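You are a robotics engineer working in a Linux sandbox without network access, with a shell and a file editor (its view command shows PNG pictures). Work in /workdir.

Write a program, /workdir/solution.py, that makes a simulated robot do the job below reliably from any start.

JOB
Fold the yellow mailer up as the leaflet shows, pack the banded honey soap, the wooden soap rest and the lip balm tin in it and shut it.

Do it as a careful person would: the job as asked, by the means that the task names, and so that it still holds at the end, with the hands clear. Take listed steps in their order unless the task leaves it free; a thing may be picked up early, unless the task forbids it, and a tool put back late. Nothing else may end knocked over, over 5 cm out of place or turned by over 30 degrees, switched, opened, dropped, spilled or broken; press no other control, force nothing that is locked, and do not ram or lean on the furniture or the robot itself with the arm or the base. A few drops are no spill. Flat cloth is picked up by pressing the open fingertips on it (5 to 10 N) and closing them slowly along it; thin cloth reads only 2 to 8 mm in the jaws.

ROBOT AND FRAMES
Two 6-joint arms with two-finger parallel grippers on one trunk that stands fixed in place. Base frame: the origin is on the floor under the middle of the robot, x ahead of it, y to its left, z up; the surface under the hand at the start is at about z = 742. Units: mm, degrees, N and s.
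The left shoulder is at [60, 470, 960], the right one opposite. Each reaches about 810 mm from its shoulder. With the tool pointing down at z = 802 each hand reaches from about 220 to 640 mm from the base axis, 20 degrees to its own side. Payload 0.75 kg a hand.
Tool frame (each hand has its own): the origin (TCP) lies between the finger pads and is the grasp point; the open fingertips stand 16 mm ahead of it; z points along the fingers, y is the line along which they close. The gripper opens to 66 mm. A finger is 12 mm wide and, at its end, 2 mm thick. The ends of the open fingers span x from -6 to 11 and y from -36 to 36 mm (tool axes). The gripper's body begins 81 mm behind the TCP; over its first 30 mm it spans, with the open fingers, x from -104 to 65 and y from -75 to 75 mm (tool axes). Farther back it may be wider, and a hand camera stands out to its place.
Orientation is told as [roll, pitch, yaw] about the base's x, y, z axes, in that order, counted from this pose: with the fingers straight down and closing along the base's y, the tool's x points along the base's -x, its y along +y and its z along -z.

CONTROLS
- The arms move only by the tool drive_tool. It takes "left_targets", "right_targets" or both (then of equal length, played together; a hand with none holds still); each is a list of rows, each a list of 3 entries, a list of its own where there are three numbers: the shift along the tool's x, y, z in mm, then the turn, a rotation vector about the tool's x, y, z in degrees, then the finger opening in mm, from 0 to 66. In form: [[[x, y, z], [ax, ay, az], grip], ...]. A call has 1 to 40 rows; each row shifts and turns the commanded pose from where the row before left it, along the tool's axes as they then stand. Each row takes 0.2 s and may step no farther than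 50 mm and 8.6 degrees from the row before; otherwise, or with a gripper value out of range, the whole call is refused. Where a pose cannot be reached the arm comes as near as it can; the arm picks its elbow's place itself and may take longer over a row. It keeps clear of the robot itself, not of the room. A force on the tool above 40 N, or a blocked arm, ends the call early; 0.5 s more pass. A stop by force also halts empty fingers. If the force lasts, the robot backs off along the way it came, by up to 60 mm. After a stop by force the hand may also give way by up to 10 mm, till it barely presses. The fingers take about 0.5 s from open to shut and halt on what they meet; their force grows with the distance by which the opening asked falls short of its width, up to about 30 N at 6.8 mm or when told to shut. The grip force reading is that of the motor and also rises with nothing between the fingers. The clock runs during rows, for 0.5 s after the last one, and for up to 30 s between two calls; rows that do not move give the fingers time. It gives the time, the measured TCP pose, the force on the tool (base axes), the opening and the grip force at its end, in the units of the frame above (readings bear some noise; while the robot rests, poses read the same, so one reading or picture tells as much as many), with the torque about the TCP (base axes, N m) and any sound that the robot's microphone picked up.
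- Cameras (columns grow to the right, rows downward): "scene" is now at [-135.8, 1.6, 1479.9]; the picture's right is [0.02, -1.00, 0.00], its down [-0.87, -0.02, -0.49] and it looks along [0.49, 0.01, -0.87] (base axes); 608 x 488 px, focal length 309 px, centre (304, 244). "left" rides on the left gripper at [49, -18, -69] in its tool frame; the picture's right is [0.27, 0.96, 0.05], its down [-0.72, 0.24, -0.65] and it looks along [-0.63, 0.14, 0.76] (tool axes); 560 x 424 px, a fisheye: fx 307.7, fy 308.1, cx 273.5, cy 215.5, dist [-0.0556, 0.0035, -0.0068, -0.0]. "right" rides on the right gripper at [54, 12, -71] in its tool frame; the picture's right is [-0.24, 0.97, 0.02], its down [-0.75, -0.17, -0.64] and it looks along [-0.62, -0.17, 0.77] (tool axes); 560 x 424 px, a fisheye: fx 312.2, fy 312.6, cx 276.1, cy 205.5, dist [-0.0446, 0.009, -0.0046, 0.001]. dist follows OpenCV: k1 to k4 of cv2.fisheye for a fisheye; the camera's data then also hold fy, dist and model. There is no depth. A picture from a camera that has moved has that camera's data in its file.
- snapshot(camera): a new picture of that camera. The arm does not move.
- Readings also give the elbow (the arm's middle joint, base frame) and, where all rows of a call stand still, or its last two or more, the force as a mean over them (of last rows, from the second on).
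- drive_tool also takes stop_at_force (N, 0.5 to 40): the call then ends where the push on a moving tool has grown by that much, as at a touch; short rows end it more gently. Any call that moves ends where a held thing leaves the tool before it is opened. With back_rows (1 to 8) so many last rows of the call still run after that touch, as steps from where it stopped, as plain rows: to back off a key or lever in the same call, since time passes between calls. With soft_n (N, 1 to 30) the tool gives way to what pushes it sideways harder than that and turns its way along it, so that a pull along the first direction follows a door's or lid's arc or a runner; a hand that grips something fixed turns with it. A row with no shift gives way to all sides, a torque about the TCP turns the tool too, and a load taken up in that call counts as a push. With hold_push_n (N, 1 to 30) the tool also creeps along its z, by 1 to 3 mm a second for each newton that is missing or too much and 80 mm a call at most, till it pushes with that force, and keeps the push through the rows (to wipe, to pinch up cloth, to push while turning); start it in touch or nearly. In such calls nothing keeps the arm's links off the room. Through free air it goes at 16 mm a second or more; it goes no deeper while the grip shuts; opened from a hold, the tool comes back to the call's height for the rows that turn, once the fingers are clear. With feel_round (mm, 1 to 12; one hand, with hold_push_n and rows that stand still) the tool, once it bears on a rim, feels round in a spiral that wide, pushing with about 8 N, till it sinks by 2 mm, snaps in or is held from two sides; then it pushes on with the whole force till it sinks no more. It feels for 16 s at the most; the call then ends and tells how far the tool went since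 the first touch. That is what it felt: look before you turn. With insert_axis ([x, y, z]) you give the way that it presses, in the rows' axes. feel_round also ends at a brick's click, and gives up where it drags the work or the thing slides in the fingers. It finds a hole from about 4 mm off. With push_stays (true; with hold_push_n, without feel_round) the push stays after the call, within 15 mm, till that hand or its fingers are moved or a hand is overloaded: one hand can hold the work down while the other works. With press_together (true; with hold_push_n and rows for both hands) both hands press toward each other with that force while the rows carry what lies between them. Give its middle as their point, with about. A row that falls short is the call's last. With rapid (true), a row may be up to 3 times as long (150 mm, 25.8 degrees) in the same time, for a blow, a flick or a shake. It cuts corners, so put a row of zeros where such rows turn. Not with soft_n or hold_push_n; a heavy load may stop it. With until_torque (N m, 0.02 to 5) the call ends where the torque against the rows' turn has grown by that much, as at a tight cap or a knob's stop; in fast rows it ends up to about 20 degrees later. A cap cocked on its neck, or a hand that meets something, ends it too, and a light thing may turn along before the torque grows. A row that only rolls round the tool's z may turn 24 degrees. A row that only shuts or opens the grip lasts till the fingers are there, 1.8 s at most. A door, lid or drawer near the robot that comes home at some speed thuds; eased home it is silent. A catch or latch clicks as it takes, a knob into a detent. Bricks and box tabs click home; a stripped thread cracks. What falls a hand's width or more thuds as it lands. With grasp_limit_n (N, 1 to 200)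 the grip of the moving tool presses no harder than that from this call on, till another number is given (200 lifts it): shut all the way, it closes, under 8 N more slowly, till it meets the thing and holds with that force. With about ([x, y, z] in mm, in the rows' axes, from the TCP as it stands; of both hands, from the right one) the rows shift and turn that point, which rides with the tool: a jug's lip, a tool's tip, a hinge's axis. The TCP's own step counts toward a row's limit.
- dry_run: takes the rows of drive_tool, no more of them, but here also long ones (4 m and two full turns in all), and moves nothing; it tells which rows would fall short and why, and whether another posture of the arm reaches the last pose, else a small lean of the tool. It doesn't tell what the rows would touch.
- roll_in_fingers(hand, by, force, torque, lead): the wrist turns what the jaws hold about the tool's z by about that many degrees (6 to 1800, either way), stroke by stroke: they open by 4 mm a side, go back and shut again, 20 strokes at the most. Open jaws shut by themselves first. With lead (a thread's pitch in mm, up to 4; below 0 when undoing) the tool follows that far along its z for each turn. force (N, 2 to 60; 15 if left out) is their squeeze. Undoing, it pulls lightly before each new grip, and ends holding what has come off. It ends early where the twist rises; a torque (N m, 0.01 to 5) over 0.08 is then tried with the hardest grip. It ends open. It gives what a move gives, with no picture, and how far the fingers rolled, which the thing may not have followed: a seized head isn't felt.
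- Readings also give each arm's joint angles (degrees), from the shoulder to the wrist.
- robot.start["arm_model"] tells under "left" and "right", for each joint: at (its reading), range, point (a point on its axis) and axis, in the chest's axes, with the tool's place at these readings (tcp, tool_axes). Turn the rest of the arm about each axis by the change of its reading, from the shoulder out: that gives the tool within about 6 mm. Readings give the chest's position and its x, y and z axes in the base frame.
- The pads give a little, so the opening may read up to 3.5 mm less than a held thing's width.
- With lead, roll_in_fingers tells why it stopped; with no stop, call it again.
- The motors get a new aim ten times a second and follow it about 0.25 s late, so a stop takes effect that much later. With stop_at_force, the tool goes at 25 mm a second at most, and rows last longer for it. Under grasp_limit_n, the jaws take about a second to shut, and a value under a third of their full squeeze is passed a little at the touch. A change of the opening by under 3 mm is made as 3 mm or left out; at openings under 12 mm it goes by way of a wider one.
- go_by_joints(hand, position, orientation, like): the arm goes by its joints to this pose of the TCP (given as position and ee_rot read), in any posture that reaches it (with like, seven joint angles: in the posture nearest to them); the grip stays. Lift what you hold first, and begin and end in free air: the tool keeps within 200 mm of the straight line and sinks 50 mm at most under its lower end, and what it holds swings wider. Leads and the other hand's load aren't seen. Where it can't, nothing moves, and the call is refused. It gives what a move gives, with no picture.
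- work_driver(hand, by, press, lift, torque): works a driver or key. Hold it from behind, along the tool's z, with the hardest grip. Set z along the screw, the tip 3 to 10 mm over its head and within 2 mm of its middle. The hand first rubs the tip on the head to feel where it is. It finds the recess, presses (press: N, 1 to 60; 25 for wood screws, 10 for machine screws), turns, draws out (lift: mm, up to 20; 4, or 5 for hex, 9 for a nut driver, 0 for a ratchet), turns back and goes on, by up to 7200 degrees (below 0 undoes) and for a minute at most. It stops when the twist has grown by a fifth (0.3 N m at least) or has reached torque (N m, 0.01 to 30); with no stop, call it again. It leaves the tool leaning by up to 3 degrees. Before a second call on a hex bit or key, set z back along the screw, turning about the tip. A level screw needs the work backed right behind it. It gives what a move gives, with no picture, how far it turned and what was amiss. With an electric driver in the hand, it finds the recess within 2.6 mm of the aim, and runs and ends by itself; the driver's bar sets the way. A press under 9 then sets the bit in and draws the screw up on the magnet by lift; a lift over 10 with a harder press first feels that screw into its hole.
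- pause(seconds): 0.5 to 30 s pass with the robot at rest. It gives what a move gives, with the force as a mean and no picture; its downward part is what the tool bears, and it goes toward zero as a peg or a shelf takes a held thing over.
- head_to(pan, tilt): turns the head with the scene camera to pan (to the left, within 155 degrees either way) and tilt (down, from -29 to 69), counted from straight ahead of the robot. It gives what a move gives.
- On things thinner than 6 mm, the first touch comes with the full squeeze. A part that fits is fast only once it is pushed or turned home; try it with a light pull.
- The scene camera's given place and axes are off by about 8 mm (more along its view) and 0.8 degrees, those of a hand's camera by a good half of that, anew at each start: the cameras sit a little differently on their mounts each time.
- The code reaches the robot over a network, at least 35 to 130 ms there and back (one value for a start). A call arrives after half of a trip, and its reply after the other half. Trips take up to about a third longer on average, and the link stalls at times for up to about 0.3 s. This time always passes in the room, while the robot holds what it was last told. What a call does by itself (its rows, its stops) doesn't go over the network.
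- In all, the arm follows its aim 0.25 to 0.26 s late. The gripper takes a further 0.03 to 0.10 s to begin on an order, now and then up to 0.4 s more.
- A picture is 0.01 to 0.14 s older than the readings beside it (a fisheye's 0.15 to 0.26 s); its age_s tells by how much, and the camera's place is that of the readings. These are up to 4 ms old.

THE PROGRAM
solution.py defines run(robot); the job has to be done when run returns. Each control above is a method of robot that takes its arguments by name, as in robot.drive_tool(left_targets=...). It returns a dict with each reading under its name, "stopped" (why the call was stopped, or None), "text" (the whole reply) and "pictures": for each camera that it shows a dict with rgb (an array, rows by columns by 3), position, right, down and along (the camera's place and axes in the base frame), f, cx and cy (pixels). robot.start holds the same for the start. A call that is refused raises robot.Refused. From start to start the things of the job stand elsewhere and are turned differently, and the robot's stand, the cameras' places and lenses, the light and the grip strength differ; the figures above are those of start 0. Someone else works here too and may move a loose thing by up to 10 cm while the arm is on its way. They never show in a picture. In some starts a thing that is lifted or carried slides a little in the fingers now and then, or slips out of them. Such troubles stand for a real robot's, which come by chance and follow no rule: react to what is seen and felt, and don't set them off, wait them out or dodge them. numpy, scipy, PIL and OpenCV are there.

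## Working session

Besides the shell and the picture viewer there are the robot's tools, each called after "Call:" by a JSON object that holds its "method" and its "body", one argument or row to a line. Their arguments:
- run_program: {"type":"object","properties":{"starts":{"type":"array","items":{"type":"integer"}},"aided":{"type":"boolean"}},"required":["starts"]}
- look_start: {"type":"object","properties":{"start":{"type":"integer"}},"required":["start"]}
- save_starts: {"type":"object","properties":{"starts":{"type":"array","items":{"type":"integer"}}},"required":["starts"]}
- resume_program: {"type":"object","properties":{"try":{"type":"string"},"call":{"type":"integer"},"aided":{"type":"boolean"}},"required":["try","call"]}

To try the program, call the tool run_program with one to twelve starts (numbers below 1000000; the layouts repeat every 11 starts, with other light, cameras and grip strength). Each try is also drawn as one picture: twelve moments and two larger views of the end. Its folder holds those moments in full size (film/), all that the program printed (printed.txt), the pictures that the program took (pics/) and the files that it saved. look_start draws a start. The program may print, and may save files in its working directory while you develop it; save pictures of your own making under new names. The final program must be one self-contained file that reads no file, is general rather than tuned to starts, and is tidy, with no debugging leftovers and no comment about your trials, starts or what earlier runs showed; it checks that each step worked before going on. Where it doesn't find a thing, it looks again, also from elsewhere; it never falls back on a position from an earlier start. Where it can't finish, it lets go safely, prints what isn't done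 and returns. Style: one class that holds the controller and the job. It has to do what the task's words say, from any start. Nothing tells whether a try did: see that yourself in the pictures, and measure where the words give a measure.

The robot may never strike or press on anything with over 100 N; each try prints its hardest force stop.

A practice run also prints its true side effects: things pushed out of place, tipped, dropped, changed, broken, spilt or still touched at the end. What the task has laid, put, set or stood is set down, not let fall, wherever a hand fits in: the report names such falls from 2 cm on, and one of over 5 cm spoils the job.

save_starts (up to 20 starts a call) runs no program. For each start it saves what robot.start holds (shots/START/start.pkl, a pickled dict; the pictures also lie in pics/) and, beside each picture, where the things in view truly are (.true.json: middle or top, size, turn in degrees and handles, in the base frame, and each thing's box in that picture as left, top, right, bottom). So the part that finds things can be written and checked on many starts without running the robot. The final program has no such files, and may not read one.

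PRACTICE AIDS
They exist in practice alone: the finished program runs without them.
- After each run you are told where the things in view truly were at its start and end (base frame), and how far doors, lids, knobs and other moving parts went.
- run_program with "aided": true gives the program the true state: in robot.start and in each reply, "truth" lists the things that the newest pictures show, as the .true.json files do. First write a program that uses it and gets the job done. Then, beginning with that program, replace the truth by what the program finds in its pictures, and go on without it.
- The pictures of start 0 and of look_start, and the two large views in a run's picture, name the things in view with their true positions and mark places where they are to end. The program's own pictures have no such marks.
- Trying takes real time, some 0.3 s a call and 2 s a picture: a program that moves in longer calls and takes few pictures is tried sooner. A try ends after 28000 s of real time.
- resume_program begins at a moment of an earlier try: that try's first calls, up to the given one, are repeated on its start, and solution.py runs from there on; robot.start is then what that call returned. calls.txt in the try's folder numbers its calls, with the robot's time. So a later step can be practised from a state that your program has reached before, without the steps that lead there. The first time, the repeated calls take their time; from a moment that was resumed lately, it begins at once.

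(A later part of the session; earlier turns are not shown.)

```bash
cd /workdir && sed -n 1330,1600p solution.py; sed -n 60,140p runs/074_start112/calls.txt | tr '\n' ';' | cut -c1-3000; ls runs/074_start112
```

```text
        self.move(hand, finger(0, (0, 30, 85)), finger(0, (25, 35, 30)), dict(finger(0, (25, 0, 0)), step=15), free=True)
        self.move(hand, *[finger(t, force=np.interp(t, (-10, 30), (0, 2.5))) for t in range(-10, 151, 20)], step=4)
        self.move(hand, round_wing(28, 172, grip=24), dict(grip=9.5, wait=3), step=5)
        self.dwell(6)
        self.move(hand, *[finger(t) for t in (160, 130, 100, 70)], finger(70, (0, 60, 25)), step=10)

    def hold_side(self, hand, force=13):
        """Presses the mailer on the table with both fingertips on the top of a side wall."""
        def top(above, out=0.0, **more):
            return self.at(hand, (32 - self.size[1] / 2, self.size[0] / 2 - 6 + out, self.size[2] + 5 + above), (0, 24, 90), **more)
        self.move(hand, top(60, 70, grip=46), top(12, step=12), top(10), free=True)
        self.settle(hand)
        self.move(hand, top(0, step=3), dict(push=-force * UP, wait=1))

    def on_tuck(self, lid, tuck, radius, v, off=0.0):
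        """A point this far along the tuck flap and off its outer face, with the lid and the flap at these angles."""
        c = self.cut(self.size)
        return np.array([c["a"] - c["lid"] * sin(lid) - radius * sin(lid + tuck) + off * cos(lid + tuck), v,
                         c["h"] + CARD / 2 + c["lid"] * cos(lid) + radius * cos(lid + tuck) + off * sin(lid + tuck)])

    def bend_tuck(self, hand):
        """Takes the tuck flap and bends it square, and no farther, as its spring is to hold the lid shut."""
        def pinched(t, radius=18, **more):
            lid = -t / 9
            return self.at(hand, self.on_tuck(lid, t, radius, 10 + radius / 2), (0, 22, -90, -lid - t), **more)
        above = pinched(0, 80, grip=60)
        self.move(hand, dict(above, tip=above["tip"] + (-50, 150 * SIDE[hand], 0)), above, free=True)
        self.move(hand, pinched(0, step=12), free=True)
        self.move(hand, dict(grip=0, wait=3), *[pinched(t, push=-3 * UP) for t in range(0, 97, 12)])
        self.dwell(5)
        self.move(hand, pinched(75), pinched(58), dict(grip=40, wait=2), pinched(58, 80, step=12))

    def tuck_in(self, hand):
        """Brings the lid down with its front edge in the open jaws, so that the tuck flap goes in behind the front wall."""
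        c = self.cut(self.size)

        def near_finger(lid, tuck, force=0.0, off=1.5):
            way = lid + tuck
            ahead, grip, down = np.interp(lid, (30, 70), (0, 15)), np.interp(lid, (10, 45), (66, 40)), np.interp(lid, (25, 58), (0, 4))
            return self.at(hand, self.on_tuck(lid, tuck, c["tuck"] - 26, -20, off), (ahead, 16, 90), grip / 2, grip=grip,
                           push=(-force * cos(way), 0, -force * sin(way) - down))
        lid, tuck = self.folds["lid"], self.folds["tuck flap"]
        above = near_finger(lid, tuck, off=45)
        self.move(hand, dict(above, tip=above["tip"] + (-20, 220 * SIDE[hand], 15)), above, dict(near_finger(lid, tuck, off=10), step=10), free=True)
        self.settle(hand)
        self.move(hand, *[near_finger(max(down, lid + 3), max(bent, tuck + 8), force)
                          for down, bent, force in ((0, 0, 1), (10, 78, 2.5), (25, 92, 3.5))], step=4)
        force = 3.5
        for down, bent in ((40, 104), (52, 112), (58, 112), (64, 112), (71, 112)):
            self.move(hand, near_finger(max(down, lid + 3), bent, force), step=3)
            force = np.clip(force + (3 - self.miss(hand)[0]) / 4, 0.5, 5)
        self.move(hand, self.on_lid(hand, 72, 3, 5, 44), step=3)
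        self.let_go(OTHER[hand], rise=30, out=50)

    def on_lid(self, hand, lid, force, ahead=-5, grip=66):
        """A station with the far fingertip on the lid when it stands at this angle."""
        c = self.cut(self.size)
        radius = c["lid"] - 38
        point = (c["a"] - radius * sin(lid), -20, c["h"] + CARD + radius * cos(lid))
        return self.at(hand, point, (ahead, 16, 90), -grip / 2, grip=grip, push=-force * UP)

    def press_lid(self, hand):
        self.move(hand, *[self.on_lid(hand, lid, force) for lid, force in ((76, 3), (90, 5), (90, 11))], step=3)
        self.dwell(8)
        self.let_go(hand, rise=50)

    # ------------------------------------------------------------------ the job

    def step(self, what, act, done, check_first=False):
        """Does a step, again if need be, till it is seen to be done."""
        if check_first and done():
            return
        for _ in range(TRIES):
            try:
                act()
                self.aside(*HANDS)
            except Hindered as trouble:
                print(f"While {what}: {trouble}.")
                self.let_go_safely()
            if done():
                return
            print(f"Not right yet after {what}.")
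        raise Unfinished(what + " did not work")

    def let_go_safely(self):
        for hand in filter(self.holding, HANDS):
            with suppress(Hindered):
                self.move(hand, dict(tip=np.r_[self.tip(hand)[0][:2], self.origin[2] + 3]), step=4, stop_at_force=12)
            self.move(hand, dict(grip=66, wait=3))
        self.back_off()
        self.aside(*HANDS)

    def fold(self, act, crease, least, expected):
        """Folds a crease till it rests at the least angle or more. expected tells how the creases it moves should come to rest."""
        def done():
            self.folds.update(expected)
            self.locate(*HANDS, worked=tuple(expected))
            if self.folds[crease] >= next(enough) and self.agreed > 0.5:
                return True
            if not self.packed:
                self.make_room()
                self.aside(*HANDS)
            return False
        enough = iter(np.linspace(least, least - 6, TRIES))
        self.step("folding the " + crease, act, done)

    def in_place(self):
        self.aside(*HANDS)
        self.locate(*HANDS)
        return np.abs(self.origin[:2] - self.home).max() < 7 and abs(self.yaw) < 2.5

    def lay_out(self):
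        """Measures the blank and draws it to where both arms can work on it."""
        self.overview()
        self.touch_blank()
        self.let_go(*HANDS)
        self.survey()
        self.home = np.array([272 + self.size[1] / 2 + self.size[2], 0.0])
        self.make_room()
        self.step("drawing the blank into place", self.drag_blank, self.in_place, check_first=True)
        self.survey()
        self.step("drawing the blank into place", self.drag_blank, self.in_place, check_first=True)
        self.home[0] = 380

    def back_wall(self):
        self.fold(self.raise_back, "back wall", 40, {"back wall": 58, "front wall": 58})
        self.loose = {"front wall", "back wall"}

    def front_wall(self):
        ears = [hand + " front ear" for hand in HANDS]
        self.fold(self.raise_front, "front wall", 83.5, {"front wall": 85, **dict.fromkeys(ears, -30)})
        self.folds.update(dict.fromkeys(ears, min(self.folds[ear] for ear in ears)))

    def back_ear(self, hand):
        def act():
            self.hold(OTHER[hand], self.size[1] / 2 - 27, 42, (0, 12, 90), 14, via=(-25, 0, 100))
            self.locate(hand)
            self.fold_back_ear(hand)
            self.let_go(OTHER[hand])
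        self.fold(act, hand + " back ear", 75, {hand + " back ear": 92})
        self.folds[hand + " back ear"] = 92

    def front_ear(self, hand):
        def act():
            self.hold_front_wall(OTHER[hand], 75)
            self.locate(hand)
            self.fold_front_ear(hand)
            self.unhand(OTHER[hand])
        self.fold(act, hand + " front ear", 75, {hand + " front ear": 92})
        self.folds[hand + " front ear"] = 92

    def outer_wall(self, hand):
        self.fold(partial(self.raise_side, hand), hand + " outer wall", 30, {hand + " outer wall": 45, "front wall": 88})
        self.loose |= {hand + " outer wall", hand + " wall top"}

    def inner_wall(self, hand):
        holder, creases = OTHER[hand], [hand + part for part in SIDE_CREASES]

        def act():
            if holder + " outer wall" not in self.loose:
                self.hold_front_wall(holder, 88)
            else:
                if not 85 <= self.folds["front wall"] <= 91:
                    self.hold_front_wall(holder, 90 if self.folds["front wall"] < 85 else 86)
                    self.unhand(holder)
                    self.aside(holder)
                    self.locate(*HANDS, worked=["front wall"])
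                self.draw_back_wall(holder)
                self.folds["back wall"] = 90
            self.locate(hand)
            self.roll_side(hand)
            self.lock_side(hand)
            self.unhand(*HANDS)
            self.aside(*HANDS)
            if stands():
                self.press_wall_top(hand)

        def stands():
            self.loose -= set(creases)
            self.folds.update(dict.fromkeys(creases, 90))
            self.locate(*HANDS, worked=creases[:1])
            return self.folds[creases[0]] > 82

        def done():
            if stands() and self.clicks >= clicks + 2:
                self.folds[creases[0]] = 90
                return True
            self.loose |= set(creases[:2])
            self.folds.update(dict.fromkeys(creases[1:], 0))
            self.locate(*HANDS, worked=creases[1:])
            return False
        clicks = self.clicks
        self.step(f"locking the {hand} side wall", act, done)

    def contents(self, name):
        self.loose = {"lid"}
        self.folds.update({"front wall": 90, "back wall": 90})
        before = self.interior()[1]
        self.step("packing the " + name, partial(self.pack, name), partial(self.lies_inside, name, before))

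    def wing(self, hand):
        def act():
            self.hold_lid(OTHER[hand])
            self.locate(hand)
            self.fold_wing(hand)
            self.unhand(OTHER[hand])
        self.fold(act, hand + " lid wing", 90, {hand + " lid wing": 98})

    def tuck_flap(self):
        def act():
            self.hold_side("right")
            self.locate("left")
            self.bend_tuck("left")
            self.let_go("right", rise=30, out=50)
        self.fold(act, "tuck flap", 30, {"tuck flap": 52})

    def lid(self):
        def act():
            if self.folds["lid"] < 70:
                self.hold_side("right")
                self.locate("left")
                self.tuck_in("left")
            else:
                above = self.on_lid("left", 70, 0)
                self.move("left", dict(above, tip=above["tip"] + 50 * UP), free=True)
            self.press_lid("left")

        def done():
            self.move_both({hand: [self.lookout(hand, 45), dict(wait=10)] for hand in HANDS}, step=20, free=True)
            self.folds.update({"lid": 90, "tuck flap": 90})
            self.locate(*HANDS, worked=["lid"])
            self.aside(*HANDS)
            if self.folds["lid"] > 86 and self.agreed > 0.6:
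                return True
            self.locate(*HANDS, worked=["tuck flap", "lid", "tuck flap"])
            return False
        self.step("shutting the lid", act, done)

    def stages(self):
        """The job in the leaflet's order."""
        yield "lay the blank out", self.lay_out
        yield "raise the back wall", self.back_wall
        yield "raise the front wall", self.front_wall
        for hand in HANDS[::-1]:
            yield f"fold in the {hand} back ear", partial(self.back_ear, hand)
            yield f"fold in the {hand} front ear", partial(self.front_ear, hand)
        for hand in HANDS[::-1]:
            yield f"raise the {hand} side", partial(self.outer_wall, hand)
        for hand in HANDS:
            yield f"lock the {hand} side", partial(self.inner_wall, hand)
        for name in THINGS:
            yield f"pack the {name}", partial(self.contents, name)
        for hand in HANDS:
            yield f"fold the {hand} wing", partial(self.wing, hand)
        yield "fold the tuck flap", self.tuck_flap
        yield "shut the lid", self.lid

    def run(self):
        stages = list(self.stages())
        try:
            while stages:
                stages[0][1]()
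                del stages[0]
        except (Unfinished, self.robot.Refused) as trouble:
            with suppress(Unfinished, self.robot.Refused):
                self.let_go_safely()
            print(f"Stopped: {trouble}. Not done: {', '.join(what for what, _ in stages)}.")


def run(robot):
    MailerJob(robot).run()
60 117.1 s snapshot;61 124.4 s drive_tool;62 125.2 s drive_tool;63 126.2 s drive_tool;64 127.0 s drive_tool;65 128.3 s drive_tool;66 129.5 s drive_tool;67 130.8 s drive_tool;68 133.2 s drive_tool;69 137.7 s drive_tool;70 139.8 s go_by_joints;71 142.3 s drive_tool;72 145.7 s drive_tool;73 147.8 s go_by_joints;74 150.1 s drive_tool;75 152.0 s drive_tool;76 152.1 s snapshot;77 152.2 s snapshot;78 152.4 s snapshot;79 159.8 s drive_tool;80 160.6 s drive_tool;81 161.4 s drive_tool;82 162.5 s drive_tool;83 163.3 s drive_tool;84 169.8 s drive_tool;85 172.2 s drive_tool;86 179.5 s drive_tool;87 181.2 s drive_tool;88 181.3 s snapshot;89 181.4 s snapshot;90 181.6 s snapshot;91 188.5 s drive_tool;92 189.3 s drive_tool;93 190.2 s drive_tool;94 191.0 s drive_tool;95 193.5 s drive_tool;96 195.9 s drive_tool;97 202.6 s drive_tool;98 204.2 s drive_tool;99 204.3 s snapshot;100 204.5 s snapshot;101 204.6 s snapshot;102 207.9 s drive_tool;103 209.0 s head_to;104 210.1 s pause;105 210.3 s snapshot;106 213.4 s drive_tool;107 213.5 s snapshot;108 219.9 s drive_tool;109 220.0 s snapshot;110 224.4 s drive_tool;111 224.6 s snapshot;112 231.8 s drive_tool;113 231.9 s snapshot;114 235.8 s drive_tool;115 235.9 s snapshot;116 240.6 s drive_tool;117 240.7 s snapshot;118 248.3 s drive_tool;119 248.4 s snapshot;120 250.7 s drive_tool;121 253.8 s drive_tool;122 253.9 s snapshot;123 260.2 s drive_tool;124 260.3 s snapshot;125 264.7 s drive_tool;126 264.9 s snapshot;127 272.1 s drive_tool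;128 272.2 s snapshot;129 276.1 s drive_tool;130 276.2 s snapshot;131 280.8 s drive_tool;132 280.9 s snapshot;133 288.6 s drive_tool;134 288.7 s snapshot;135 290.9 s drive_tool;136 291.0 s snapshot;137 294.6 s drive_tool;138 294.7 s snapshot;139 294.9 s snapshot;140 295.0 s snapshot;
calls.txt
film
film.png
pics
printed.txt
solution.py
```

Call:
{"method": "run_program", "body": {
  "starts": [117,118,119,120,121,122,123,124,125,126,127]
}}

```text
start 117: the program ran to its end; ended at 1119 s after 487 calls; force stops 0; side effects: none; picture: runs/075_start117/film.png
truly, at the start (base frame, mm): yellow mailer middle [315.0, -46.0, 746.0], turned -92.0 degrees; banded honey soap middle [414.0, 356.0, 756.0], turned 8.0 degrees; yellow mailer inside top [320.0, -46.0, 747.0], turned -92.0 degrees; wooden soap rest middle [434.0, -347.0, 753.0], turned 163.0 degrees; lip balm tin middle [307.0, -301.0, 753.0], turned -76.0 degrees; yellow mailer left outer wall middle [320.0, 89.0, 746.0], turned to -0.0 degrees (shut 90.0, open 0.0); yellow mailer left back ear middle [403.0, 77.0, 746.0], turned to 0.0 degrees (shut 90.0, open 0.0); yellow mailer left wall top middle [321.0, 122.0, 746.0], turned to 0.0 degrees (shut 90.0, open 0.0); yellow mailer left inner wall middle [322.0, 155.0, 746.0], turned to 0.0 degrees (shut 90.0, open 0.0); yellow mailer left front ear middle [236.0, 83.0, 746.0], turned to -0.0 degrees (shut 90.0, open 0.0); yellow mailer back wall middle [401.0, -49.0, 746.0], turned to -0.0 degrees (shut 90.0, open 0.0); yellow mailer left lid wing middle [488.0, 64.0, 746.0], turned to 0.0 degrees (shut 90.0, open 0.0); yellow mailer front wall middle [231.0, -43.0, 746.0], turned to 0.0 degrees (shut 90.0, open 0.0); yellow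 mailer right inner wall middle [308.0, -246.0, 746.0], turned to 0.0 degrees (shut 90.0, open 0.0); yellow mailer right wall top middle [310.0, -214.0, 746.0], turned to 0.0 degrees (shut 90.0, open 0.0); yellow mailer right outer wall middle [311.0, -181.0, 746.0], turned to 0.0 degrees (shut 90.0, open 0.0)
truly, at the end (base frame, mm): yellow mailer left wall top middle [377.0, 109.0, 805.0], turned to 93.3 degrees (shut 90.0, open 0.0); yellow mailer right wall top middle [378.0, -95.0, 805.0], turned to 92.3 degrees (shut 90.0, open 0.0); yellow mailer left outer wall middle [377.0, 112.0, 776.0], turned to 89.6 degrees (shut 90.0, open 0.0); yellow mailer right outer wall middle [378.0, -98.0, 776.0], turned to 89.5 degrees (shut 90.0, open 0.0); yellow mailer left inner wall middle [377.0, 105.0, 776.0], turned to 86.0 degrees (shut 90.0, open 0.0); yellow mailer right inner wall middle [378.0, -91.0, 776.0], turned to 87.0 degrees (shut 90.0, open 0.0); yellow mailer lid middle [378.0, 7.0, 803.0], turned to 91.5 degrees (shut 90.0, open 0.0); yellow mailer front wall middle [322.0, 7.0, 775.0], turned to 89.3 degrees (shut 90.0, open 0.0)
truly, parts that move: yellow mailer left outer wall turns from 90 (shut) to 0 (open) degrees: -0 at the start, -1.5 to 90.5 on the way, 89.6 at the end; yellow mailer left back ear turns from 90 (shut) to 0 (open) degrees: 0 at the start, -0.1 to 172 on the way, 89.5 at the end; yellow mailer left wall top turns from 90 (shut) to 0 (open) degrees: 0 at the start, 0 to 99.2 on the way, 93.3 at the end; yellow mailer left inner wall turns from 90 (shut) to 0 (open) degrees: 0 at the start, 0 to 103.5 on the way, 86 at the end; yellow mailer left front ear turns from 90 (shut) to 0 (open) degrees: -0 at the start, -74.3 to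 172 on the way, 89.5 at the end; yellow mailer back wall turns from 90 (shut) to 0 (open) degrees: -0 at the start, -0 to 136.2 on the way, 91 at the end; yellow mailer left lid wing turns from 90 (shut) to 0 (open) degrees: 0 at the start, 0 to 168.1 on the way, 98.6 at the end; yellow mailer front wall turns from 90 (shut) to 0 (open) degrees: 0 at the start, -18 to 161.4 on the way, 89.3 at the end
Not right yet after drawing the blank into place.
Not right yet after folding the front wall.

start 118: the program ran to its end; ended at 1192 s after 516 calls; force stops 0; side effects: none; picture: runs/075_start118/film.png
truly, at the start (base frame, mm): yellow mailer middle [359.0, 61.0, 737.0], turned -83.0 degrees; banded honey soap middle [392.0, 392.0, 746.0], turned 99.0 degrees; yellow mailer inside top [363.0, 61.0, 739.0], turned -83.0 degrees; wooden soap rest middle [529.0, -192.0, 744.0], turned -116.0 degrees; lip balm tin middle [343.0, -193.0, 745.0], turned -103.0 degrees; yellow mailer right wall top middle [377.0, -94.0, 737.0], turned to 0.0 degrees (shut 90.0, open 0.0); yellow mailer right outer wall middle [374.0, -63.0, 737.0], turned to -0.0 degrees (shut 90.0, open 0.0); yellow mailer right inner wall middle [381.0, -124.0, 737.0], turned to 0.0 degrees (shut 90.0, open 0.0); yellow mailer right front ear middle [292.0, -65.0, 737.0], turned to -0.0 degrees (shut 90.0, open 0.0); yellow mailer right back ear middle [453.0, -46.0, 737.0], turned to 0.0 degrees (shut 90.0, open 0.0); yellow mailer front wall middle [278.0, 51.0, 737.0], turned to 0.0 degrees (shut 90.0, open 0.0); yellow mailer left wall top middle [341.0, 215.0, 737.0], turned to 0.0 degrees (shut 90.0, open 0.0); yellow mailer left outer wall middle [345.0, 184.0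, 737.0], turned to -0.0 degrees (shut 90.0, open 0.0); yellow mailer left inner wall middle [337.0, 246.0, 737.0], turned to 0.0 degrees (shut 90.0, open 0.0); yellow mailer left back ear middle [426.0, 186.0, 737.0], turned to 0.0 degrees (shut 90.0, open 0.0); yellow mailer back wall middle [441.0, 70.0, 737.0], turned to -0.0 degrees (shut 90.0, open 0.0)
truly, at the end (base frame, mm): yellow mailer right wall top middle [374.0, -91.0, 793.0], turned to 93.2 degrees (shut 90.0, open 0.0); yellow mailer left wall top middle [380.0, 96.0, 793.0], turned to 93.1 degrees (shut 90.0, open 0.0); yellow mailer right outer wall middle [374.0, -94.0, 765.0], turned to 89.5 degrees (shut 90.0, open 0.0); yellow mailer left outer wall middle [381.0, 99.0, 765.0], turned to 89.5 degrees (shut 90.0, open 0.0); yellow mailer right inner wall middle [374.0, -87.0, 765.0], turned to 86.0 degrees (shut 90.0, open 0.0); yellow mailer right lid wing middle [375.0, -80.0, 771.0], turned to 98.3 degrees (shut 90.0, open 0.0); yellow mailer left inner wall middle [380.0, 92.0, 765.0], turned to 86.1 degrees (shut 90.0, open 0.0); yellow mailer lid middle [377.0, 2.0, 791.0], turned to 91.2 degrees (shut 90.0, open 0.0); yellow mailer front wall middle [322.0, 4.0, 765.0], turned to 89.1 degrees (shut 90.0, open 0.0); kitchen roll middle [664.0, -332.0, 851.0], turned -89.0 degrees; mailer leaflet middle [679.0, 371.0, 868.0], turned -70.0 degrees
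truly, parts that move: yellow mailer right wall top turns from 90 (shut) to 0 (open) degrees: 0 at the start, 0 to 99.1 on the way, 93.2 at the end; yellow mailer right outer wall turns from 90 (shut) to 0 (open) degrees: -0 at the start, -1.1 to 90.5 on the way, 89.5 at the end; yellow mailer right inner wall turns from 90 (shut) to 0 (open) degrees: 0 at the start, 0 to 100.1 on the way, 86 at the end; yellow mailer right front ear turns from 90 (shut) to 0 (open) degrees: -0 at the start, -74.4 to 172 on the way, 89.6 at the end; yellow mailer right back ear turns from 90 (shut) to 0 (open) degrees: 0 at the start, 0 to 172 on the way, 89.5 at the end; yellow mailer front wall turns from 90 (shut) to 0 (open) degrees: 0 at the start, -19.8 to 161.4 on the way, 89.1 at the end; yellow mailer left wall top turns from 90 (shut) to 0 (open) degrees: 0 at the start, 0 to 99 on the way, 93.1 at the end; yellow mailer left outer wall turns from 90 (shut) to 0 (open) degrees: -0 at the start, -2.1 to 90.5 on the way, 89.5 at the end
Not right yet after folding the front wall.

start 119: the program ran to its end; ended at 1254 s after 522 calls; force stops 0; side effects: none; picture: runs/075_start119/film.png
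truly, at the start (base frame, mm): yellow mailer middle [364.0, 71.0, 732.0], turned -77.0 degrees; banded honey soap middle [410.0, 439.0, 742.0], turned 116.0 degrees; yellow mailer inside top [368.0, 72.0, 734.0], turned -77.0 degrees; wooden soap rest middle [544.0, -169.0, 740.0], turned -102.0 degrees; lip balm tin middle [427.0, -184.0, 739.0], turned -75.0 degrees; yellow mailer right wall top middle [402.0, -96.0, 732.0], turned to 0.0 degrees (shut 90.0, open 0.0); yellow mailer right inner wall middle [410.0, -129.0, 732.0], turned to 0.0 degrees (shut 90.0, open 0.0); yellow mailer right outer wall middle [395.0, -63.0, 732.0], turned to 0.0 degrees (shut 90.0, open 0.0); yellow mailer right back ear middle [475.0, -34.0, 732.0], turned to 0.0 degrees (shut 90.0, open 0.0); yellow mailer right front ear middle [310.0, -72.0, 732.0], turned to -0.0 degrees (shut 90.0, open 0.0); yellow mailer right lid wing middle [557.0, -6.0, 732.0], turned to 0.0 degrees (shut 90.0, open 0.0); yellow mailer left outer wall middle [334.0, 205.0, 732.0], turned to -0.0 degrees (shut 90.0, open 0.0); yellow mailer back wall middle [448.0, 90.0, 732.0], turned to -0.0 degrees (shut 90.0, open 0.0); yellow mailer left wall top middle [326.0, 238.0, 732.0], turned to 0.0 degrees (shut 90.0, open 0.0); yellow mailer front wall middle [280.0, 52.0, 732.0], turned to 0.0 degrees (shut 90.0, open 0.0); yellow mailer left back ear middle [419.0, 214.0, 732.0], turned to 0.0 degrees (shut 90.0, open 0.0)
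truly, at the end (base frame, mm): yellow mailer right wall top middle [373.0, -97.0, 794.0], turned to 93.5 degrees (shut 90.0, open 0.0); yellow mailer left wall top middle [377.0, 109.0, 794.0], turned to 92.8 degrees (shut 90.0, open 0.0); yellow mailer right outer wall middle [373.0, -100.0, 763.0], turned to 89.6 degrees (shut 90.0, open 0.0); yellow mailer left outer wall middle [377.0, 113.0, 763.0], turned to 89.6 degrees (shut 90.0, open 0.0); yellow mailer right inner wall middle [373.0, -93.0, 763.0], turned to 85.8 degrees (shut 90.0, open 0.0); yellow mailer left inner wall middle [377.0, 106.0, 763.0], turned to 86.5 degrees (shut 90.0, open 0.0); yellow mailer right lid wing middle [374.0, -85.0, 769.0], turned to 99.8 degrees (shut 90.0, open 0.0); yellow mailer lid middle [375.0, 6.0, 792.0], turned to 91.2 degrees (shut 90.0, open 0.0); yellow mailer front wall middle [319.0, 7.0, 763.0], turned to 89.2 degrees (shut 90.0, open 0.0); kitchen roll middle [433.0, 637.0, 846.0], turned -45.0 degrees; mailer leaflet middle [735.0, 425.0, 864.0], turned -74.0 degrees; charcoal soap middle [395.0, -297.0, 474.0], turned -85.0 degrees
truly, parts that move: yellow mailer right wall top turns from 90 (shut) to 0 (open) degrees: 0 at the start, 0 to 99.1 on the way, 93.5 at the end; yellow mailer right inner wall turns from 90 (shut) to 0 (open) degrees: 0 at the start, 0 to 109.4 on the way, 85.8 at the end; yellow mailer right outer wall turns from 90 (shut) to 0 (open) degrees: 0 at the start, -0.3 to 90.5 on the way, 89.6 at the end; yellow mailer right back ear turns from 90 (shut) to 0 (open) degrees: 0 at the start, 0 to 172 on the way, 89.5 at the end; yellow mailer right front ear turns from 90 (shut) to 0 (open) degrees: -0 at the start, -77.5 to 172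 on the way, 89.5 at the end; yellow mailer right lid wing turns from 90 (shut) to 0 (open) degrees: 0 at the start, 0 to 169.4 on the way, 99.8 at the end; yellow mailer left outer wall turns from 90 (shut) to 0 (open) degrees: -0 at the start, -1.9 to 90.5 on the way, 89.6 at the end; yellow mailer back wall turns from 90 (shut) to 0 (open) degrees: -0 at the start, -0 to 136.5 on the way, 91.2 at the end
Not right yet after folding the front wall.

start 120: the program ran to its end; ended at 1426 s after 634 calls; force stops 0; side effects: none; picture: runs/075_start120/film.png
truly, at the start (base frame, mm): yellow mailer middle [368.0, 118.0, 733.0], turned -85.0 degrees; banded honey soap middle [434.0, 523.0, 742.0], turned 175.0 degrees; yellow mailer inside top [373.0, 118.0, 734.0], turned -85.0 degrees; wooden soap rest middle [546.0, -174.0, 740.0], turned -18.0 degrees; lip balm tin middle [383.0, -188.0, 741.0], turned -109.0 degrees; yellow mailer right front ear middle [297.0, -12.0, 733.0], turned to -0.0 degrees (shut 90.0, open 0.0); yellow mailer left outer wall middle [358.0, 248.0, 733.0], turned to -0.0 degrees (shut 90.0, open 0.0); yellow mailer left wall top middle [355.0, 279.0, 733.0], turned to 0.0 degrees (shut 90.0, open 0.0); yellow mailer left front ear middle [277.0, 235.0, 733.0], turned to -0.0 degrees (shut 90.0, open 0.0); yellow mailer right wall top middle [382.0, -43.0, 733.0], turned to 0.0 degrees (shut 90.0, open 0.0); yellow mailer right outer wall middle [379.0, -12.0, 733.0], turned to -0.0 degrees (shut 90.0, open 0.0); yellow mailer left inner wall middle [353.0, 310.0, 733.0], turned to 0.0 degrees (shut 90.0, open 0.0); yellow mailer right inner wall middle [384.0, -73.0, 733.0], turned to 0.0 degrees (shut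 90.0, open 0.0); yellow mailer left back ear middle [440.0, 248.0, 733.0], turned to 0.0 degrees (shut 90.0, open 0.0); yellow mailer front wall middle [286.0, 111.0, 733.0], turned to 0.0 degrees (shut 90.0, open 0.0); yellow mailer right back ear middle [460.0, 2.0, 733.0], turned to 0.0 degrees (shut 90.0, open 0.0)
truly, at the end (base frame, mm): yellow mailer right wall top middle [349.0, -100.0, 788.0], turned to 93.5 degrees (shut 90.0, open 0.0); yellow mailer left wall top middle [374.0, 98.0, 788.0], turned to 93.3 degrees (shut 90.0, open 0.0); yellow mailer right outer wall middle [349.0, -103.0, 761.0], turned to 89.5 degrees (shut 90.0, open 0.0); yellow mailer right inner wall middle [350.0, -96.0, 760.0], turned to 85.7 degrees (shut 90.0, open 0.0); yellow mailer left outer wall middle [374.0, 101.0, 761.0], turned to 89.5 degrees (shut 90.0, open 0.0); yellow mailer right lid wing middle [352.0, -89.0, 766.0], turned to 98.1 degrees (shut 90.0, open 0.0); yellow mailer left inner wall middle [373.0, 94.0, 760.0], turned to 86.0 degrees (shut 90.0, open 0.0); yellow mailer lid middle [362.0, -1.0, 786.0], turned to 91.4 degrees (shut 90.0, open 0.0); yellow mailer front wall middle [306.0, 6.0, 760.0], turned to 89.4 degrees (shut 90.0, open 0.0); surface cleaner bottle middle [724.0, -278.0, 844.0], turned 138.0 degrees; kitchen roll middle [292.0, 665.0, 846.0], turned -111.0 degrees; charcoal soap middle [383.0, -277.0, 476.0], turned -87.0 degrees; carrot soap middle [381.0, -222.0, 476.0], turned -89.0 degrees; lavender soap middle [386.0, -332.0, 476.0], turned -85.0 degrees
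truly, parts that move: yellow mailer right front ear turns from 90 (shut) to 0 (open) degrees: -0 at the start, -74.9 to 172 on the way, 89.5 at the end; yellow mailer left outer wall turns from 90 (shut) to 0 (open) degrees: -0 at the start, -1.5 to 90.5 on the way, 89.5 at the end; yellow mailer left wall top turns from 90 (shut) to 0 (open) degrees: 0 at the start, 0 to 98.2 on the way, 93.3 at the end; yellow mailer left front ear turns from 90 (shut) to 0 (open) degrees: -0 at the start, -74.9 to 172 on the way, 89.5 at the end; yellow mailer right wall top turns from 90 (shut) to 0 (open) degrees: 0 at the start, 0 to 98.2 on the way, 93.5 at the end; yellow mailer right outer wall turns from 90 (shut) to 0 (open) degrees: -0 at the start, -0.3 to 90.6 on the way, 89.5 at the end; yellow mailer left inner wall turns from 90 (shut) to 0 (open) degrees: 0 at the start, 0 to 101.3 on the way, 86 at the end; yellow mailer right inner wall turns from 90 (shut) to 0 (open) degrees: 0 at the start, 0 to 106.7 on the way, 85.7 at the end
Not right yet after drawing the blank into place.
Not right yet after folding the front wall.
While packing the banded honey soap: a hand was stopped on its way.
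Not right yet after packing the banded honey soap.
Not right yet after shutting the lid.
Not right yet after shutting the lid.

start 121: the program ran to its end; ended at 1104 s after 470 calls; force stops 0; side effects: none; picture: runs/075_start121/film.png
truly, at the start (base frame, mm): yellow mailer middle [333.0, -40.0, 744.0], turned -99.0 degrees; banded honey soap middle [450.0, 317.0, 753.0], turned 56.0 degrees; yellow mailer inside top [337.0, -41.0, 745.0], turned -99.0 degrees; wooden soap rest middle [491.0, -316.0, 751.0], turned 89.0 degrees; lip balm tin middle [370.0, -297.0, 752.0], turned -73.0 degrees; yellow mailer right back ear middle [397.0, -180.0, 744.0], turned to 0.0 degrees (shut 90.0, open 0.0); yellow mailer right outer wall middle [311.0, -175.0, 744.0], turned to 0.0 degrees (shut 90.0, open 0.0); yellow mailer right wall top middle [305.0, -209.0, 744.0], turned to 0.0 degrees (shut 90.0, open 0.0); yellow mailer left outer wall middle [355.0, 95.0, 744.0], turned to -0.0 degrees (shut 90.0, open 0.0); yellow mailer right inner wall middle [300.0, -242.0, 744.0], turned to 0.0 degrees (shut 90.0, open 0.0); yellow mailer left wall top middle [360.0, 128.0, 744.0], turned to 0.0 degrees (shut 90.0, open 0.0); yellow mailer left front ear middle [268.0, 99.0, 744.0], turned to -0.0 degrees (shut 90.0, open 0.0); yellow mailer left back ear middle [438.0, 72.0, 744.0], turned to 0.0 degrees (shut 90.0, open 0.0); yellow mailer left inner wall middle [365.0, 161.0, 744.0], turned to 0.0 degrees (shut 90.0, open 0.0); yellow mailer right lid wing middle [486.0, -184.0, 744.0], turned to 0.0 degrees (shut 90.0, open 0.0); yellow mailer front wall middle [246.0, -26.0, 744.0], turned to 0.0 degrees (shut 90.0, open 0.0)
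truly, at the end (base frame, mm): yellow mailer right wall top middle [362.0, -105.0, 805.0], turned to 89.3 degrees (shut 90.0, open 0.0); yellow mailer left wall top middle [373.0, 101.0, 805.0], turned to 90.9 degrees (shut 90.0, open 0.0); yellow mailer right outer wall middle [362.0, -108.0, 775.0], turned to 89.5 degrees (shut 90.0, open 0.0); yellow mailer right inner wall middle [363.0, -101.0, 775.0], turned to 90.0 degrees (shut 90.0, open 0.0); yellow mailer left outer wall middle [374.0, 104.0, 775.0], turned to 89.6 degrees (shut 90.0, open 0.0); yellow mailer left inner wall middle [373.0, 97.0, 775.0], turned to 88.5 degrees (shut 90.0, open 0.0); yellow mailer lid middle [368.0, -2.0, 803.0], turned to 91.2 degrees (shut 90.0, open 0.0); yellow mailer front wall middle [310.0, 1.0, 774.0], turned to 89.2 degrees (shut 90.0, open 0.0); surface cleaner bottle middle [467.0, 537.0, 855.0], turned 35.0 degrees; mailer leaflet middle [698.0, 383.0, 875.0], turned -90.0 degrees; soda crystals tub middle [711.0, -449.0, 798.0], turned -81.0 degrees
truly, parts that move: yellow mailer right back ear turns from 90 (shut) to 0 (open) degrees: 0 at the start, 0 to 172 on the way, 89.5 at the end; yellow mailer right outer wall turns from 90 (shut) to 0 (open) degrees: 0 at the start, -0.9 to 90.5 on the way, 89.5 at the end; yellow mailer right wall top turns from 90 (shut) to 0 (open) degrees: 0 at the start, 0 to 98 on the way, 89.3 at the end; yellow mailer left outer wall turns from 90 (shut) to 0 (open) degrees: -0 at the start, -3 to 90.5 on the way, 89.6 at the end; yellow mailer right inner wall turns from 90 (shut) to 0 (open) degrees: 0 at the start, 0 to 109.4 on the way, 90 at the end; yellow mailer left wall top turns from 90 (shut) to 0 (open) degrees: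 0 at the start, 0 to 99.2 on the way, 90.9 at the end; yellow mailer left front ear turns from 90 (shut) to 0 (open) degrees: -0 at the start, -71.9 to 172 on the way, 89.5 at the end; yellow mailer left back ear turns from 90 (shut) to 0 (open) degrees: 0 at the start, -0.2 to 172 on the way, 89.5 at the end

start 122: the program ran to its end; ended at 1266 s after 550 calls; force stops 0; side effects: none; picture: runs/075_start122/film.png
truly, at the start (base frame, mm): yellow mailer middle [423.0, 119.0, 744.0], turned -65.0 degrees; banded honey soap middle [352.0, 433.0, 753.0], turned 85.0 degrees; yellow mailer inside top [426.0, 121.0, 745.0], turned -65.0 degrees; wooden soap rest middle [537.0, -208.0, 751.0], turned -123.0 degrees; lip balm tin middle [364.0, -221.0, 751.0], turned -66.0 degrees; yellow mailer right front ear middle [405.0, -26.0, 744.0], turned to -0.0 degrees (shut 90.0, open 0.0); yellow mailer right inner wall middle [507.0, -60.0, 744.0], turned to 0.0 degrees (shut 90.0, open 0.0); yellow mailer right wall top middle [494.0, -32.0, 744.0], turned to 0.0 degrees (shut 90.0, open 0.0); yellow mailer right outer wall middle [480.0, -2.0, 744.0], turned to -0.0 degrees (shut 90.0, open 0.0); yellow mailer left back ear middle [441.0, 264.0, 744.0], turned to 0.0 degrees (shut 90.0, open 0.0); yellow mailer left lid wing middle [516.0, 290.0, 744.0], turned to 0.0 degrees (shut 90.0, open 0.0); yellow mailer left wall top middle [353.0, 271.0, 744.0], turned to 0.0 degrees (shut 90.0, open 0.0); yellow mailer left outer wall middle [366.0, 241.0, 744.0], turned to -0.0 degrees (shut 90.0, open 0.0); yellow mailer left inner wall middle [339.0, 299.0, 744.0], turned to 0.0 degrees (shut 90.0, open 0.0); yellow mailer front wall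 middle [352.0, 86.0, 744.0], turned to -0.0 degrees (shut 90.0, open 0.0); yellow mailer right back ear middle [546.0, 40.0, 744.0], turned to 0.0 degrees (shut 90.0, open 0.0)
truly, at the end (base frame, mm): yellow mailer right wall top middle [371.0, -115.0, 802.0], turned to 90.8 degrees (shut 90.0, open 0.0); yellow mailer left wall top middle [379.0, 89.0, 801.0], turned to 93.5 degrees (shut 90.0, open 0.0); yellow mailer right outer wall middle [371.0, -118.0, 773.0], turned to 89.5 degrees (shut 90.0, open 0.0); yellow mailer right inner wall middle [371.0, -111.0, 773.0], turned to 88.5 degrees (shut 90.0, open 0.0); yellow mailer left outer wall middle [379.0, 93.0, 773.0], turned to 89.5 degrees (shut 90.0, open 0.0); yellow mailer left inner wall middle [379.0, 86.0, 773.0], turned to 85.8 degrees (shut 90.0, open 0.0); yellow mailer lid middle [375.0, -13.0, 799.0], turned to 91.4 degrees (shut 90.0, open 0.0); yellow mailer front wall middle [325.0, -11.0, 772.0], turned to 89.1 degrees (shut 90.0, open 0.0); surface cleaner bottle middle [484.0, 630.0, 854.0], turned -107.0 degrees; soda crystals tub middle [715.0, -339.0, 798.0], turned 99.0 degrees
truly, parts that move: yellow mailer right front ear turns from 90 (shut) to 0 (open) degrees: -0 at the start, -74.1 to 172 on the way, 89.4 at the end; yellow mailer right inner wall turns from 90 (shut) to 0 (open) degrees: 0 at the start, 0 to 101.3 on the way, 88.5 at the end; yellow mailer right wall top turns from 90 (shut) to 0 (open) degrees: 0 at the start, 0 to 99.3 on the way, 90.8 at the end; yellow mailer right outer wall turns from 90 (shut) to 0 (open) degrees: -0 at the start, -0 to 90.6 on the way, 89.5 at the end; yellow mailer left back ear turns from 90 (shut) to 0 (open) degrees: 0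 at the start, -0.1 to 172 on the way, 89.4 at the end; yellow mailer left lid wing turns from 90 (shut) to 0 (open) degrees: 0 at the start, 0 to 168.3 on the way, 98.6 at the end; yellow mailer left wall top turns from 90 (shut) to 0 (open) degrees: 0 at the start, 0 to 99.3 on the way, 93.5 at the end; yellow mailer left outer wall turns from 90 (shut) to 0 (open) degrees: -0 at the start, -1.2 to 90.5 on the way, 89.5 at the end
Not right yet after drawing the blank into place.
Not right yet after folding the front wall.
While packing the wooden soap rest: the fingers missed the wooden soap rest.
Not right yet after packing the wooden soap rest.

start 123: the program ran to its end; ended at 1162 s after 487 calls; force stops 0; side effects: none; picture: runs/075_start123/film.png
truly, at the start (base frame, mm): yellow mailer middle [325.0, -34.0, 741.0], turned -122.0 degrees; banded honey soap middle [470.0, 340.0, 750.0], turned -89.0 degrees; yellow mailer inside top [328.0, -37.0, 742.0], turned -122.0 degrees; wooden soap rest middle [403.0, -341.0, 748.0], turned -111.0 degrees; lip balm tin middle [329.0, -299.0, 748.0], turned -118.0 degrees; yellow mailer left outer wall middle [392.0, 73.0, 741.0], turned to -0.0 degrees (shut 90.0, open 0.0); yellow mailer left front ear middle [314.0, 110.0, 741.0], turned to -0.0 degrees (shut 90.0, open 0.0); yellow mailer left wall top middle [410.0, 103.0, 741.0], turned to 0.0 degrees (shut 90.0, open 0.0); yellow mailer right lid wing middle [414.0, -216.0, 741.0], turned to 0.0 degrees (shut 90.0, open 0.0); yellow mailer front wall middle [252.0, 11.0, 741.0], turned to 0.0 degrees (shut 90.0, open 0.0); yellow mailer left inner wall middle [428.0, 131.0, 741.0], turned to 0.0 degrees (shut 90.0, open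 0.0); yellow mailer left back ear middle [459.0, 20.0, 741.0], turned to 0.0 degrees (shut 90.0, open 0.0); yellow mailer back wall middle [398.0, -80.0, 741.0], turned to -0.0 degrees (shut 90.0, open 0.0); yellow mailer right back ear middle [335.0, -178.0, 741.0], turned to 0.0 degrees (shut 90.0, open 0.0); surface cleaner bottle middle [544.0, -536.0, 852.0], turned 90.0 degrees; yellow mailer right inner wall middle [222.0, -200.0, 741.0], turned to 0.0 degrees (shut 90.0, open 0.0)
truly, at the end (base frame, mm): yellow mailer right wall top middle [362.0, -94.0, 803.0], turned to 92.7 degrees (shut 90.0, open 0.0); yellow mailer left wall top middle [369.0, 91.0, 803.0], turned to 92.8 degrees (shut 90.0, open 0.0); yellow mailer right outer wall middle [362.0, -98.0, 772.0], turned to 89.6 degrees (shut 90.0, open 0.0); yellow mailer left outer wall middle [370.0, 94.0, 772.0], turned to 89.6 degrees (shut 90.0, open 0.0); yellow mailer right inner wall middle [362.0, -91.0, 772.0], turned to 86.6 degrees (shut 90.0, open 0.0); yellow mailer left inner wall middle [369.0, 87.0, 772.0], turned to 86.5 degrees (shut 90.0, open 0.0); yellow mailer lid middle [366.0, -2.0, 801.0], turned to 91.3 degrees (shut 90.0, open 0.0); yellow mailer front wall middle [310.0, 0.0, 772.0], turned to 89.3 degrees (shut 90.0, open 0.0); surface cleaner bottle middle [544.0, -536.0, 852.0], turned 90.0 degrees; kitchen roll middle [594.0, 495.0, 854.0], turned -21.0 degrees
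truly, parts that move: yellow mailer left outer wall turns from 90 (shut) to 0 (open) degrees: -0 at the start, -2.5 to 90.5 on the way, 89.6 at the end; yellow mailer left front ear turns from 90 (shut) to 0 (open) degrees: -0 at the start, -77.8 to 172 on the way, 89.5 at the end; yellow mailer left wall top turns from 90 (shut) to 0 (open) degrees: 0 at the start, 0 to 98.6 on the way, 92.8 at the end; yellow mailer right lid wing turns from 90 (shut) to 0 (open) degrees: 0 at the start, 0 to 168.4 on the way, 99 at the end; yellow mailer front wall turns from 90 (shut) to 0 (open) degrees: 0 at the start, -22.9 to 162.6 on the way, 89.3 at the end; yellow mailer left inner wall turns from 90 (shut) to 0 (open) degrees: 0 at the start, 0 to 106.6 on the way, 86.5 at the end; yellow mailer left back ear turns from 90 (shut) to 0 (open) degrees: 0 at the start, -0.1 to 172 on the way, 89.5 at the end; yellow mailer back wall turns from 90 (shut) to 0 (open) degrees: -0 at the start, -0 to 137.6 on the way, 91.1 at the end
Not right yet after drawing the blank into place.
Not right yet after folding the front wall.

start 124: the program ran to its end; ended at 1229 s after 519 calls; force stops 0; side effects: none; picture: runs/075_start124/film.png
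truly, at the start (base frame, mm): yellow mailer middle [354.0, 41.0, 741.0], turned -91.0 degrees; banded honey soap middle [450.0, 354.0, 751.0], turned -13.0 degrees; yellow mailer inside top [359.0, 41.0, 742.0], turned -91.0 degrees; wooden soap rest middle [540.0, -209.0, 747.0], turned -3.0 degrees; lip balm tin middle [330.0, -267.0, 748.0], turned -117.0 degrees; yellow mailer right inner wall middle [353.0, -140.0, 741.0], turned to 0.0 degrees (shut 90.0, open 0.0); yellow mailer right wall top middle [353.0, -110.0, 741.0], turned to 0.0 degrees (shut 90.0, open 0.0); yellow mailer right outer wall middle [353.0, -79.0, 741.0], turned to -0.0 degrees (shut 90.0, open 0.0); yellow mailer right back ear middle [435.0, -74.0, 741.0], turned to 0.0 degrees (shut 90.0, open 0.0); yellow mailer right front ear middle [271.0, -73.0, 741.0], turned to -0.0 degrees (shut 90.0, open 0.0); yellow mailer right lid wing middle [519.0, -62.0, 741.0], turned to 0.0 degrees (shut 90.0, open 0.0); yellow mailer left outer wall middle [356.0, 161.0, 741.0], turned to -0.0 degrees (shut 90.0, open 0.0); yellow mailer left wall top middle [356.0, 191.0, 741.0], turned to 0.0 degrees (shut 90.0, open 0.0); yellow mailer left front ear middle [274.0, 156.0, 741.0], turned to -0.0 degrees (shut 90.0, open 0.0); yellow mailer left inner wall middle [356.0, 221.0, 741.0], turned to 0.0 degrees (shut 90.0, open 0.0); yellow mailer back wall middle [438.0, 40.0, 741.0], turned to -0.0 degrees (shut 90.0, open 0.0)
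truly, at the end (base frame, mm): yellow mailer right wall top middle [367.0, -93.0, 794.0], turned to 91.5 degrees (shut 90.0, open 0.0); yellow mailer left wall top middle [378.0, 87.0, 794.0], turned to 92.7 degrees (shut 90.0, open 0.0); yellow mailer right outer wall middle [367.0, -97.0, 768.0], turned to 89.5 degrees (shut 90.0, open 0.0); yellow mailer left outer wall middle [379.0, 90.0, 768.0], turned to 89.5 degrees (shut 90.0, open 0.0); yellow mailer right inner wall middle [367.0, -90.0, 768.0], turned to 87.8 degrees (shut 90.0, open 0.0); yellow mailer left inner wall middle [378.0, 83.0, 768.0], turned to 86.5 degrees (shut 90.0, open 0.0); yellow mailer lid middle [373.0, -3.0, 792.0], turned to 91.1 degrees (shut 90.0, open 0.0); yellow mailer front wall middle [316.0, 0.0, 767.0], turned to 89.1 degrees (shut 90.0, open 0.0); kitchen roll middle [717.0, -378.0, 854.0], turned 3.0 degrees
truly, parts that move: yellow mailer right inner wall turns from 90 (shut) to 0 (open) degrees: 0 at the start, 0 to 109.1 on the way, 87.8 at the end; yellow mailer right wall top turns from 90 (shut) to 0 (open) degrees: 0 at the start, 0 to 98.3 on the way, 91.5 at the end; yellow mailer right outer wall turns from 90 (shut) to 0 (open) degrees: -0 at the start, -0 to 90.6 on the way, 89.5 at the end; yellow mailer right back ear turns from 90 (shut) to 0 (open) degrees: 0 at the start, 0 to 172 on the way, 89.5 at the end; yellow mailer right front ear turns from 90 (shut) to 0 (open) degrees: -0 at the start, -75.5 to 172 on the way, 89.5 at the end; yellow mailer right lid wing turns from 90 (shut) to 0 (open) degrees: 0 at the start, 0 to 169.3 on the way, 99.9 at the end; yellow mailer left outer wall turns from 90 (shut) to 0 (open) degrees: -0 at the start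, -2.3 to 90.6 on the way, 89.5 at the end; yellow mailer left wall top turns from 90 (shut) to 0 (open) degrees: 0 at the start, 0 to 98.4 on the way, 92.7 at the end
Not right yet after folding the front wall.

start 125: the program ran to its end; ended at 1169 s after 504 calls; force stops 0; side effects: none; picture: runs/075_start125/film.png
truly, at the start (base frame, mm): yellow mailer middle [389.0, -14.0, 750.0], turned -120.0 degrees; banded honey soap middle [460.0, 401.0, 759.0], turned 129.0 degrees; yellow mailer inside top [393.0, -16.0, 751.0], turned -120.0 degrees; wooden soap rest middle [558.0, -280.0, 757.0], turned 13.0 degrees; lip balm tin middle [410.0, -237.0, 758.0], turned -116.0 degrees; yellow mailer left front ear middle [379.0, 130.0, 750.0], turned to -0.0 degrees (shut 90.0, open 0.0); yellow mailer front wall middle [317.0, 27.0, 750.0], turned to 0.0 degrees (shut 90.0, open 0.0); yellow mailer left outer wall middle [455.0, 98.0, 750.0], turned to -0.0 degrees (shut 90.0, open 0.0); yellow mailer left wall top middle [472.0, 127.0, 750.0], turned to 0.0 degrees (shut 90.0, open 0.0); yellow mailer left inner wall middle [489.0, 156.0, 750.0], turned to 0.0 degrees (shut 90.0, open 0.0); yellow mailer left back ear middle [521.0, 48.0, 750.0], turned to 0.0 degrees (shut 90.0, open 0.0); yellow mailer right front ear middle [258.0, -77.0, 750.0], turned to -0.0 degrees (shut 90.0, open 0.0); yellow mailer back wall middle [462.0, -57.0, 750.0], turned to -0.0 degrees (shut 90.0, open 0.0); yellow mailer right outer wall middle [324.0, -127.0, 750.0], turned to -0.0 degrees (shut 90.0, open 0.0); yellow mailer right wall top middle [307.0, -156.0, 750.0], turned to 0.0 degrees (shut 90.0, open 0.0); yellow mailer right inner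 wall middle [290.0, -185.0, 750.0], turned to 0.0 degrees (shut 90.0, open 0.0)
truly, at the end (base frame, mm): yellow mailer right wall top middle [360.0, -104.0, 811.0], turned to 87.7 degrees (shut 90.0, open 0.0); yellow mailer left wall top middle [380.0, 89.0, 810.0], turned to 93.6 degrees (shut 90.0, open 0.0); yellow mailer right outer wall middle [360.0, -107.0, 780.0], turned to 89.5 degrees (shut 90.0, open 0.0); yellow mailer left outer wall middle [380.0, 92.0, 780.0], turned to 89.6 degrees (shut 90.0, open 0.0); yellow mailer right inner wall middle [360.0, -100.0, 781.0], turned to 91.6 degrees (shut 90.0, open 0.0); yellow mailer left inner wall middle [380.0, 85.0, 780.0], turned to 85.7 degrees (shut 90.0, open 0.0); yellow mailer lid middle [370.0, -8.0, 808.0], turned to 91.3 degrees (shut 90.0, open 0.0); yellow mailer front wall middle [317.0, -2.0, 780.0], turned to 89.2 degrees (shut 90.0, open 0.0); surface cleaner bottle middle [403.0, 588.0, 861.0], turned -3.0 degrees; mailer leaflet middle [762.0, 354.0, 881.0], turned -81.0 degrees
truly, parts that move: yellow mailer left front ear turns from 90 (shut) to 0 (open) degrees: -0 at the start, -74.8 to 172 on the way, 89.5 at the end; yellow mailer front wall turns from 90 (shut) to 0 (open) degrees: 0 at the start, -21.1 to 161.5 on the way, 89.2 at the end; yellow mailer left outer wall turns from 90 (shut) to 0 (open) degrees: -0 at the start, -2.2 to 90.5 on the way, 89.6 at the end; yellow mailer left wall top turns from 90 (shut) to 0 (open) degrees: 0 at the start, 0 to 99.4 on the way, 93.6 at the end; yellow mailer left inner wall turns from 90 (shut) to 0 (open) degrees: 0 at the start, 0 to 109.1 on the way, 85.7 at the end; yellow mailer left back ear turns from 90 (shut) to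 0 (open) degrees: 0 at the start, -0.1 to 172 on the way, 89.5 at the end; yellow mailer right front ear turns from 90 (shut) to 0 (open) degrees: -0 at the start, -74.8 to 172 on the way, 89.5 at the end; yellow mailer back wall turns from 90 (shut) to 0 (open) degrees: -0 at the start, -0 to 136.8 on the way, 91.2 at the end
Not right yet after drawing the blank into place.
Not right yet after folding the front wall.

start 126: the program ran to its end; ended at 1275 s after 560 calls; force stops 0; side effects: none; picture: runs/075_start126/film.png
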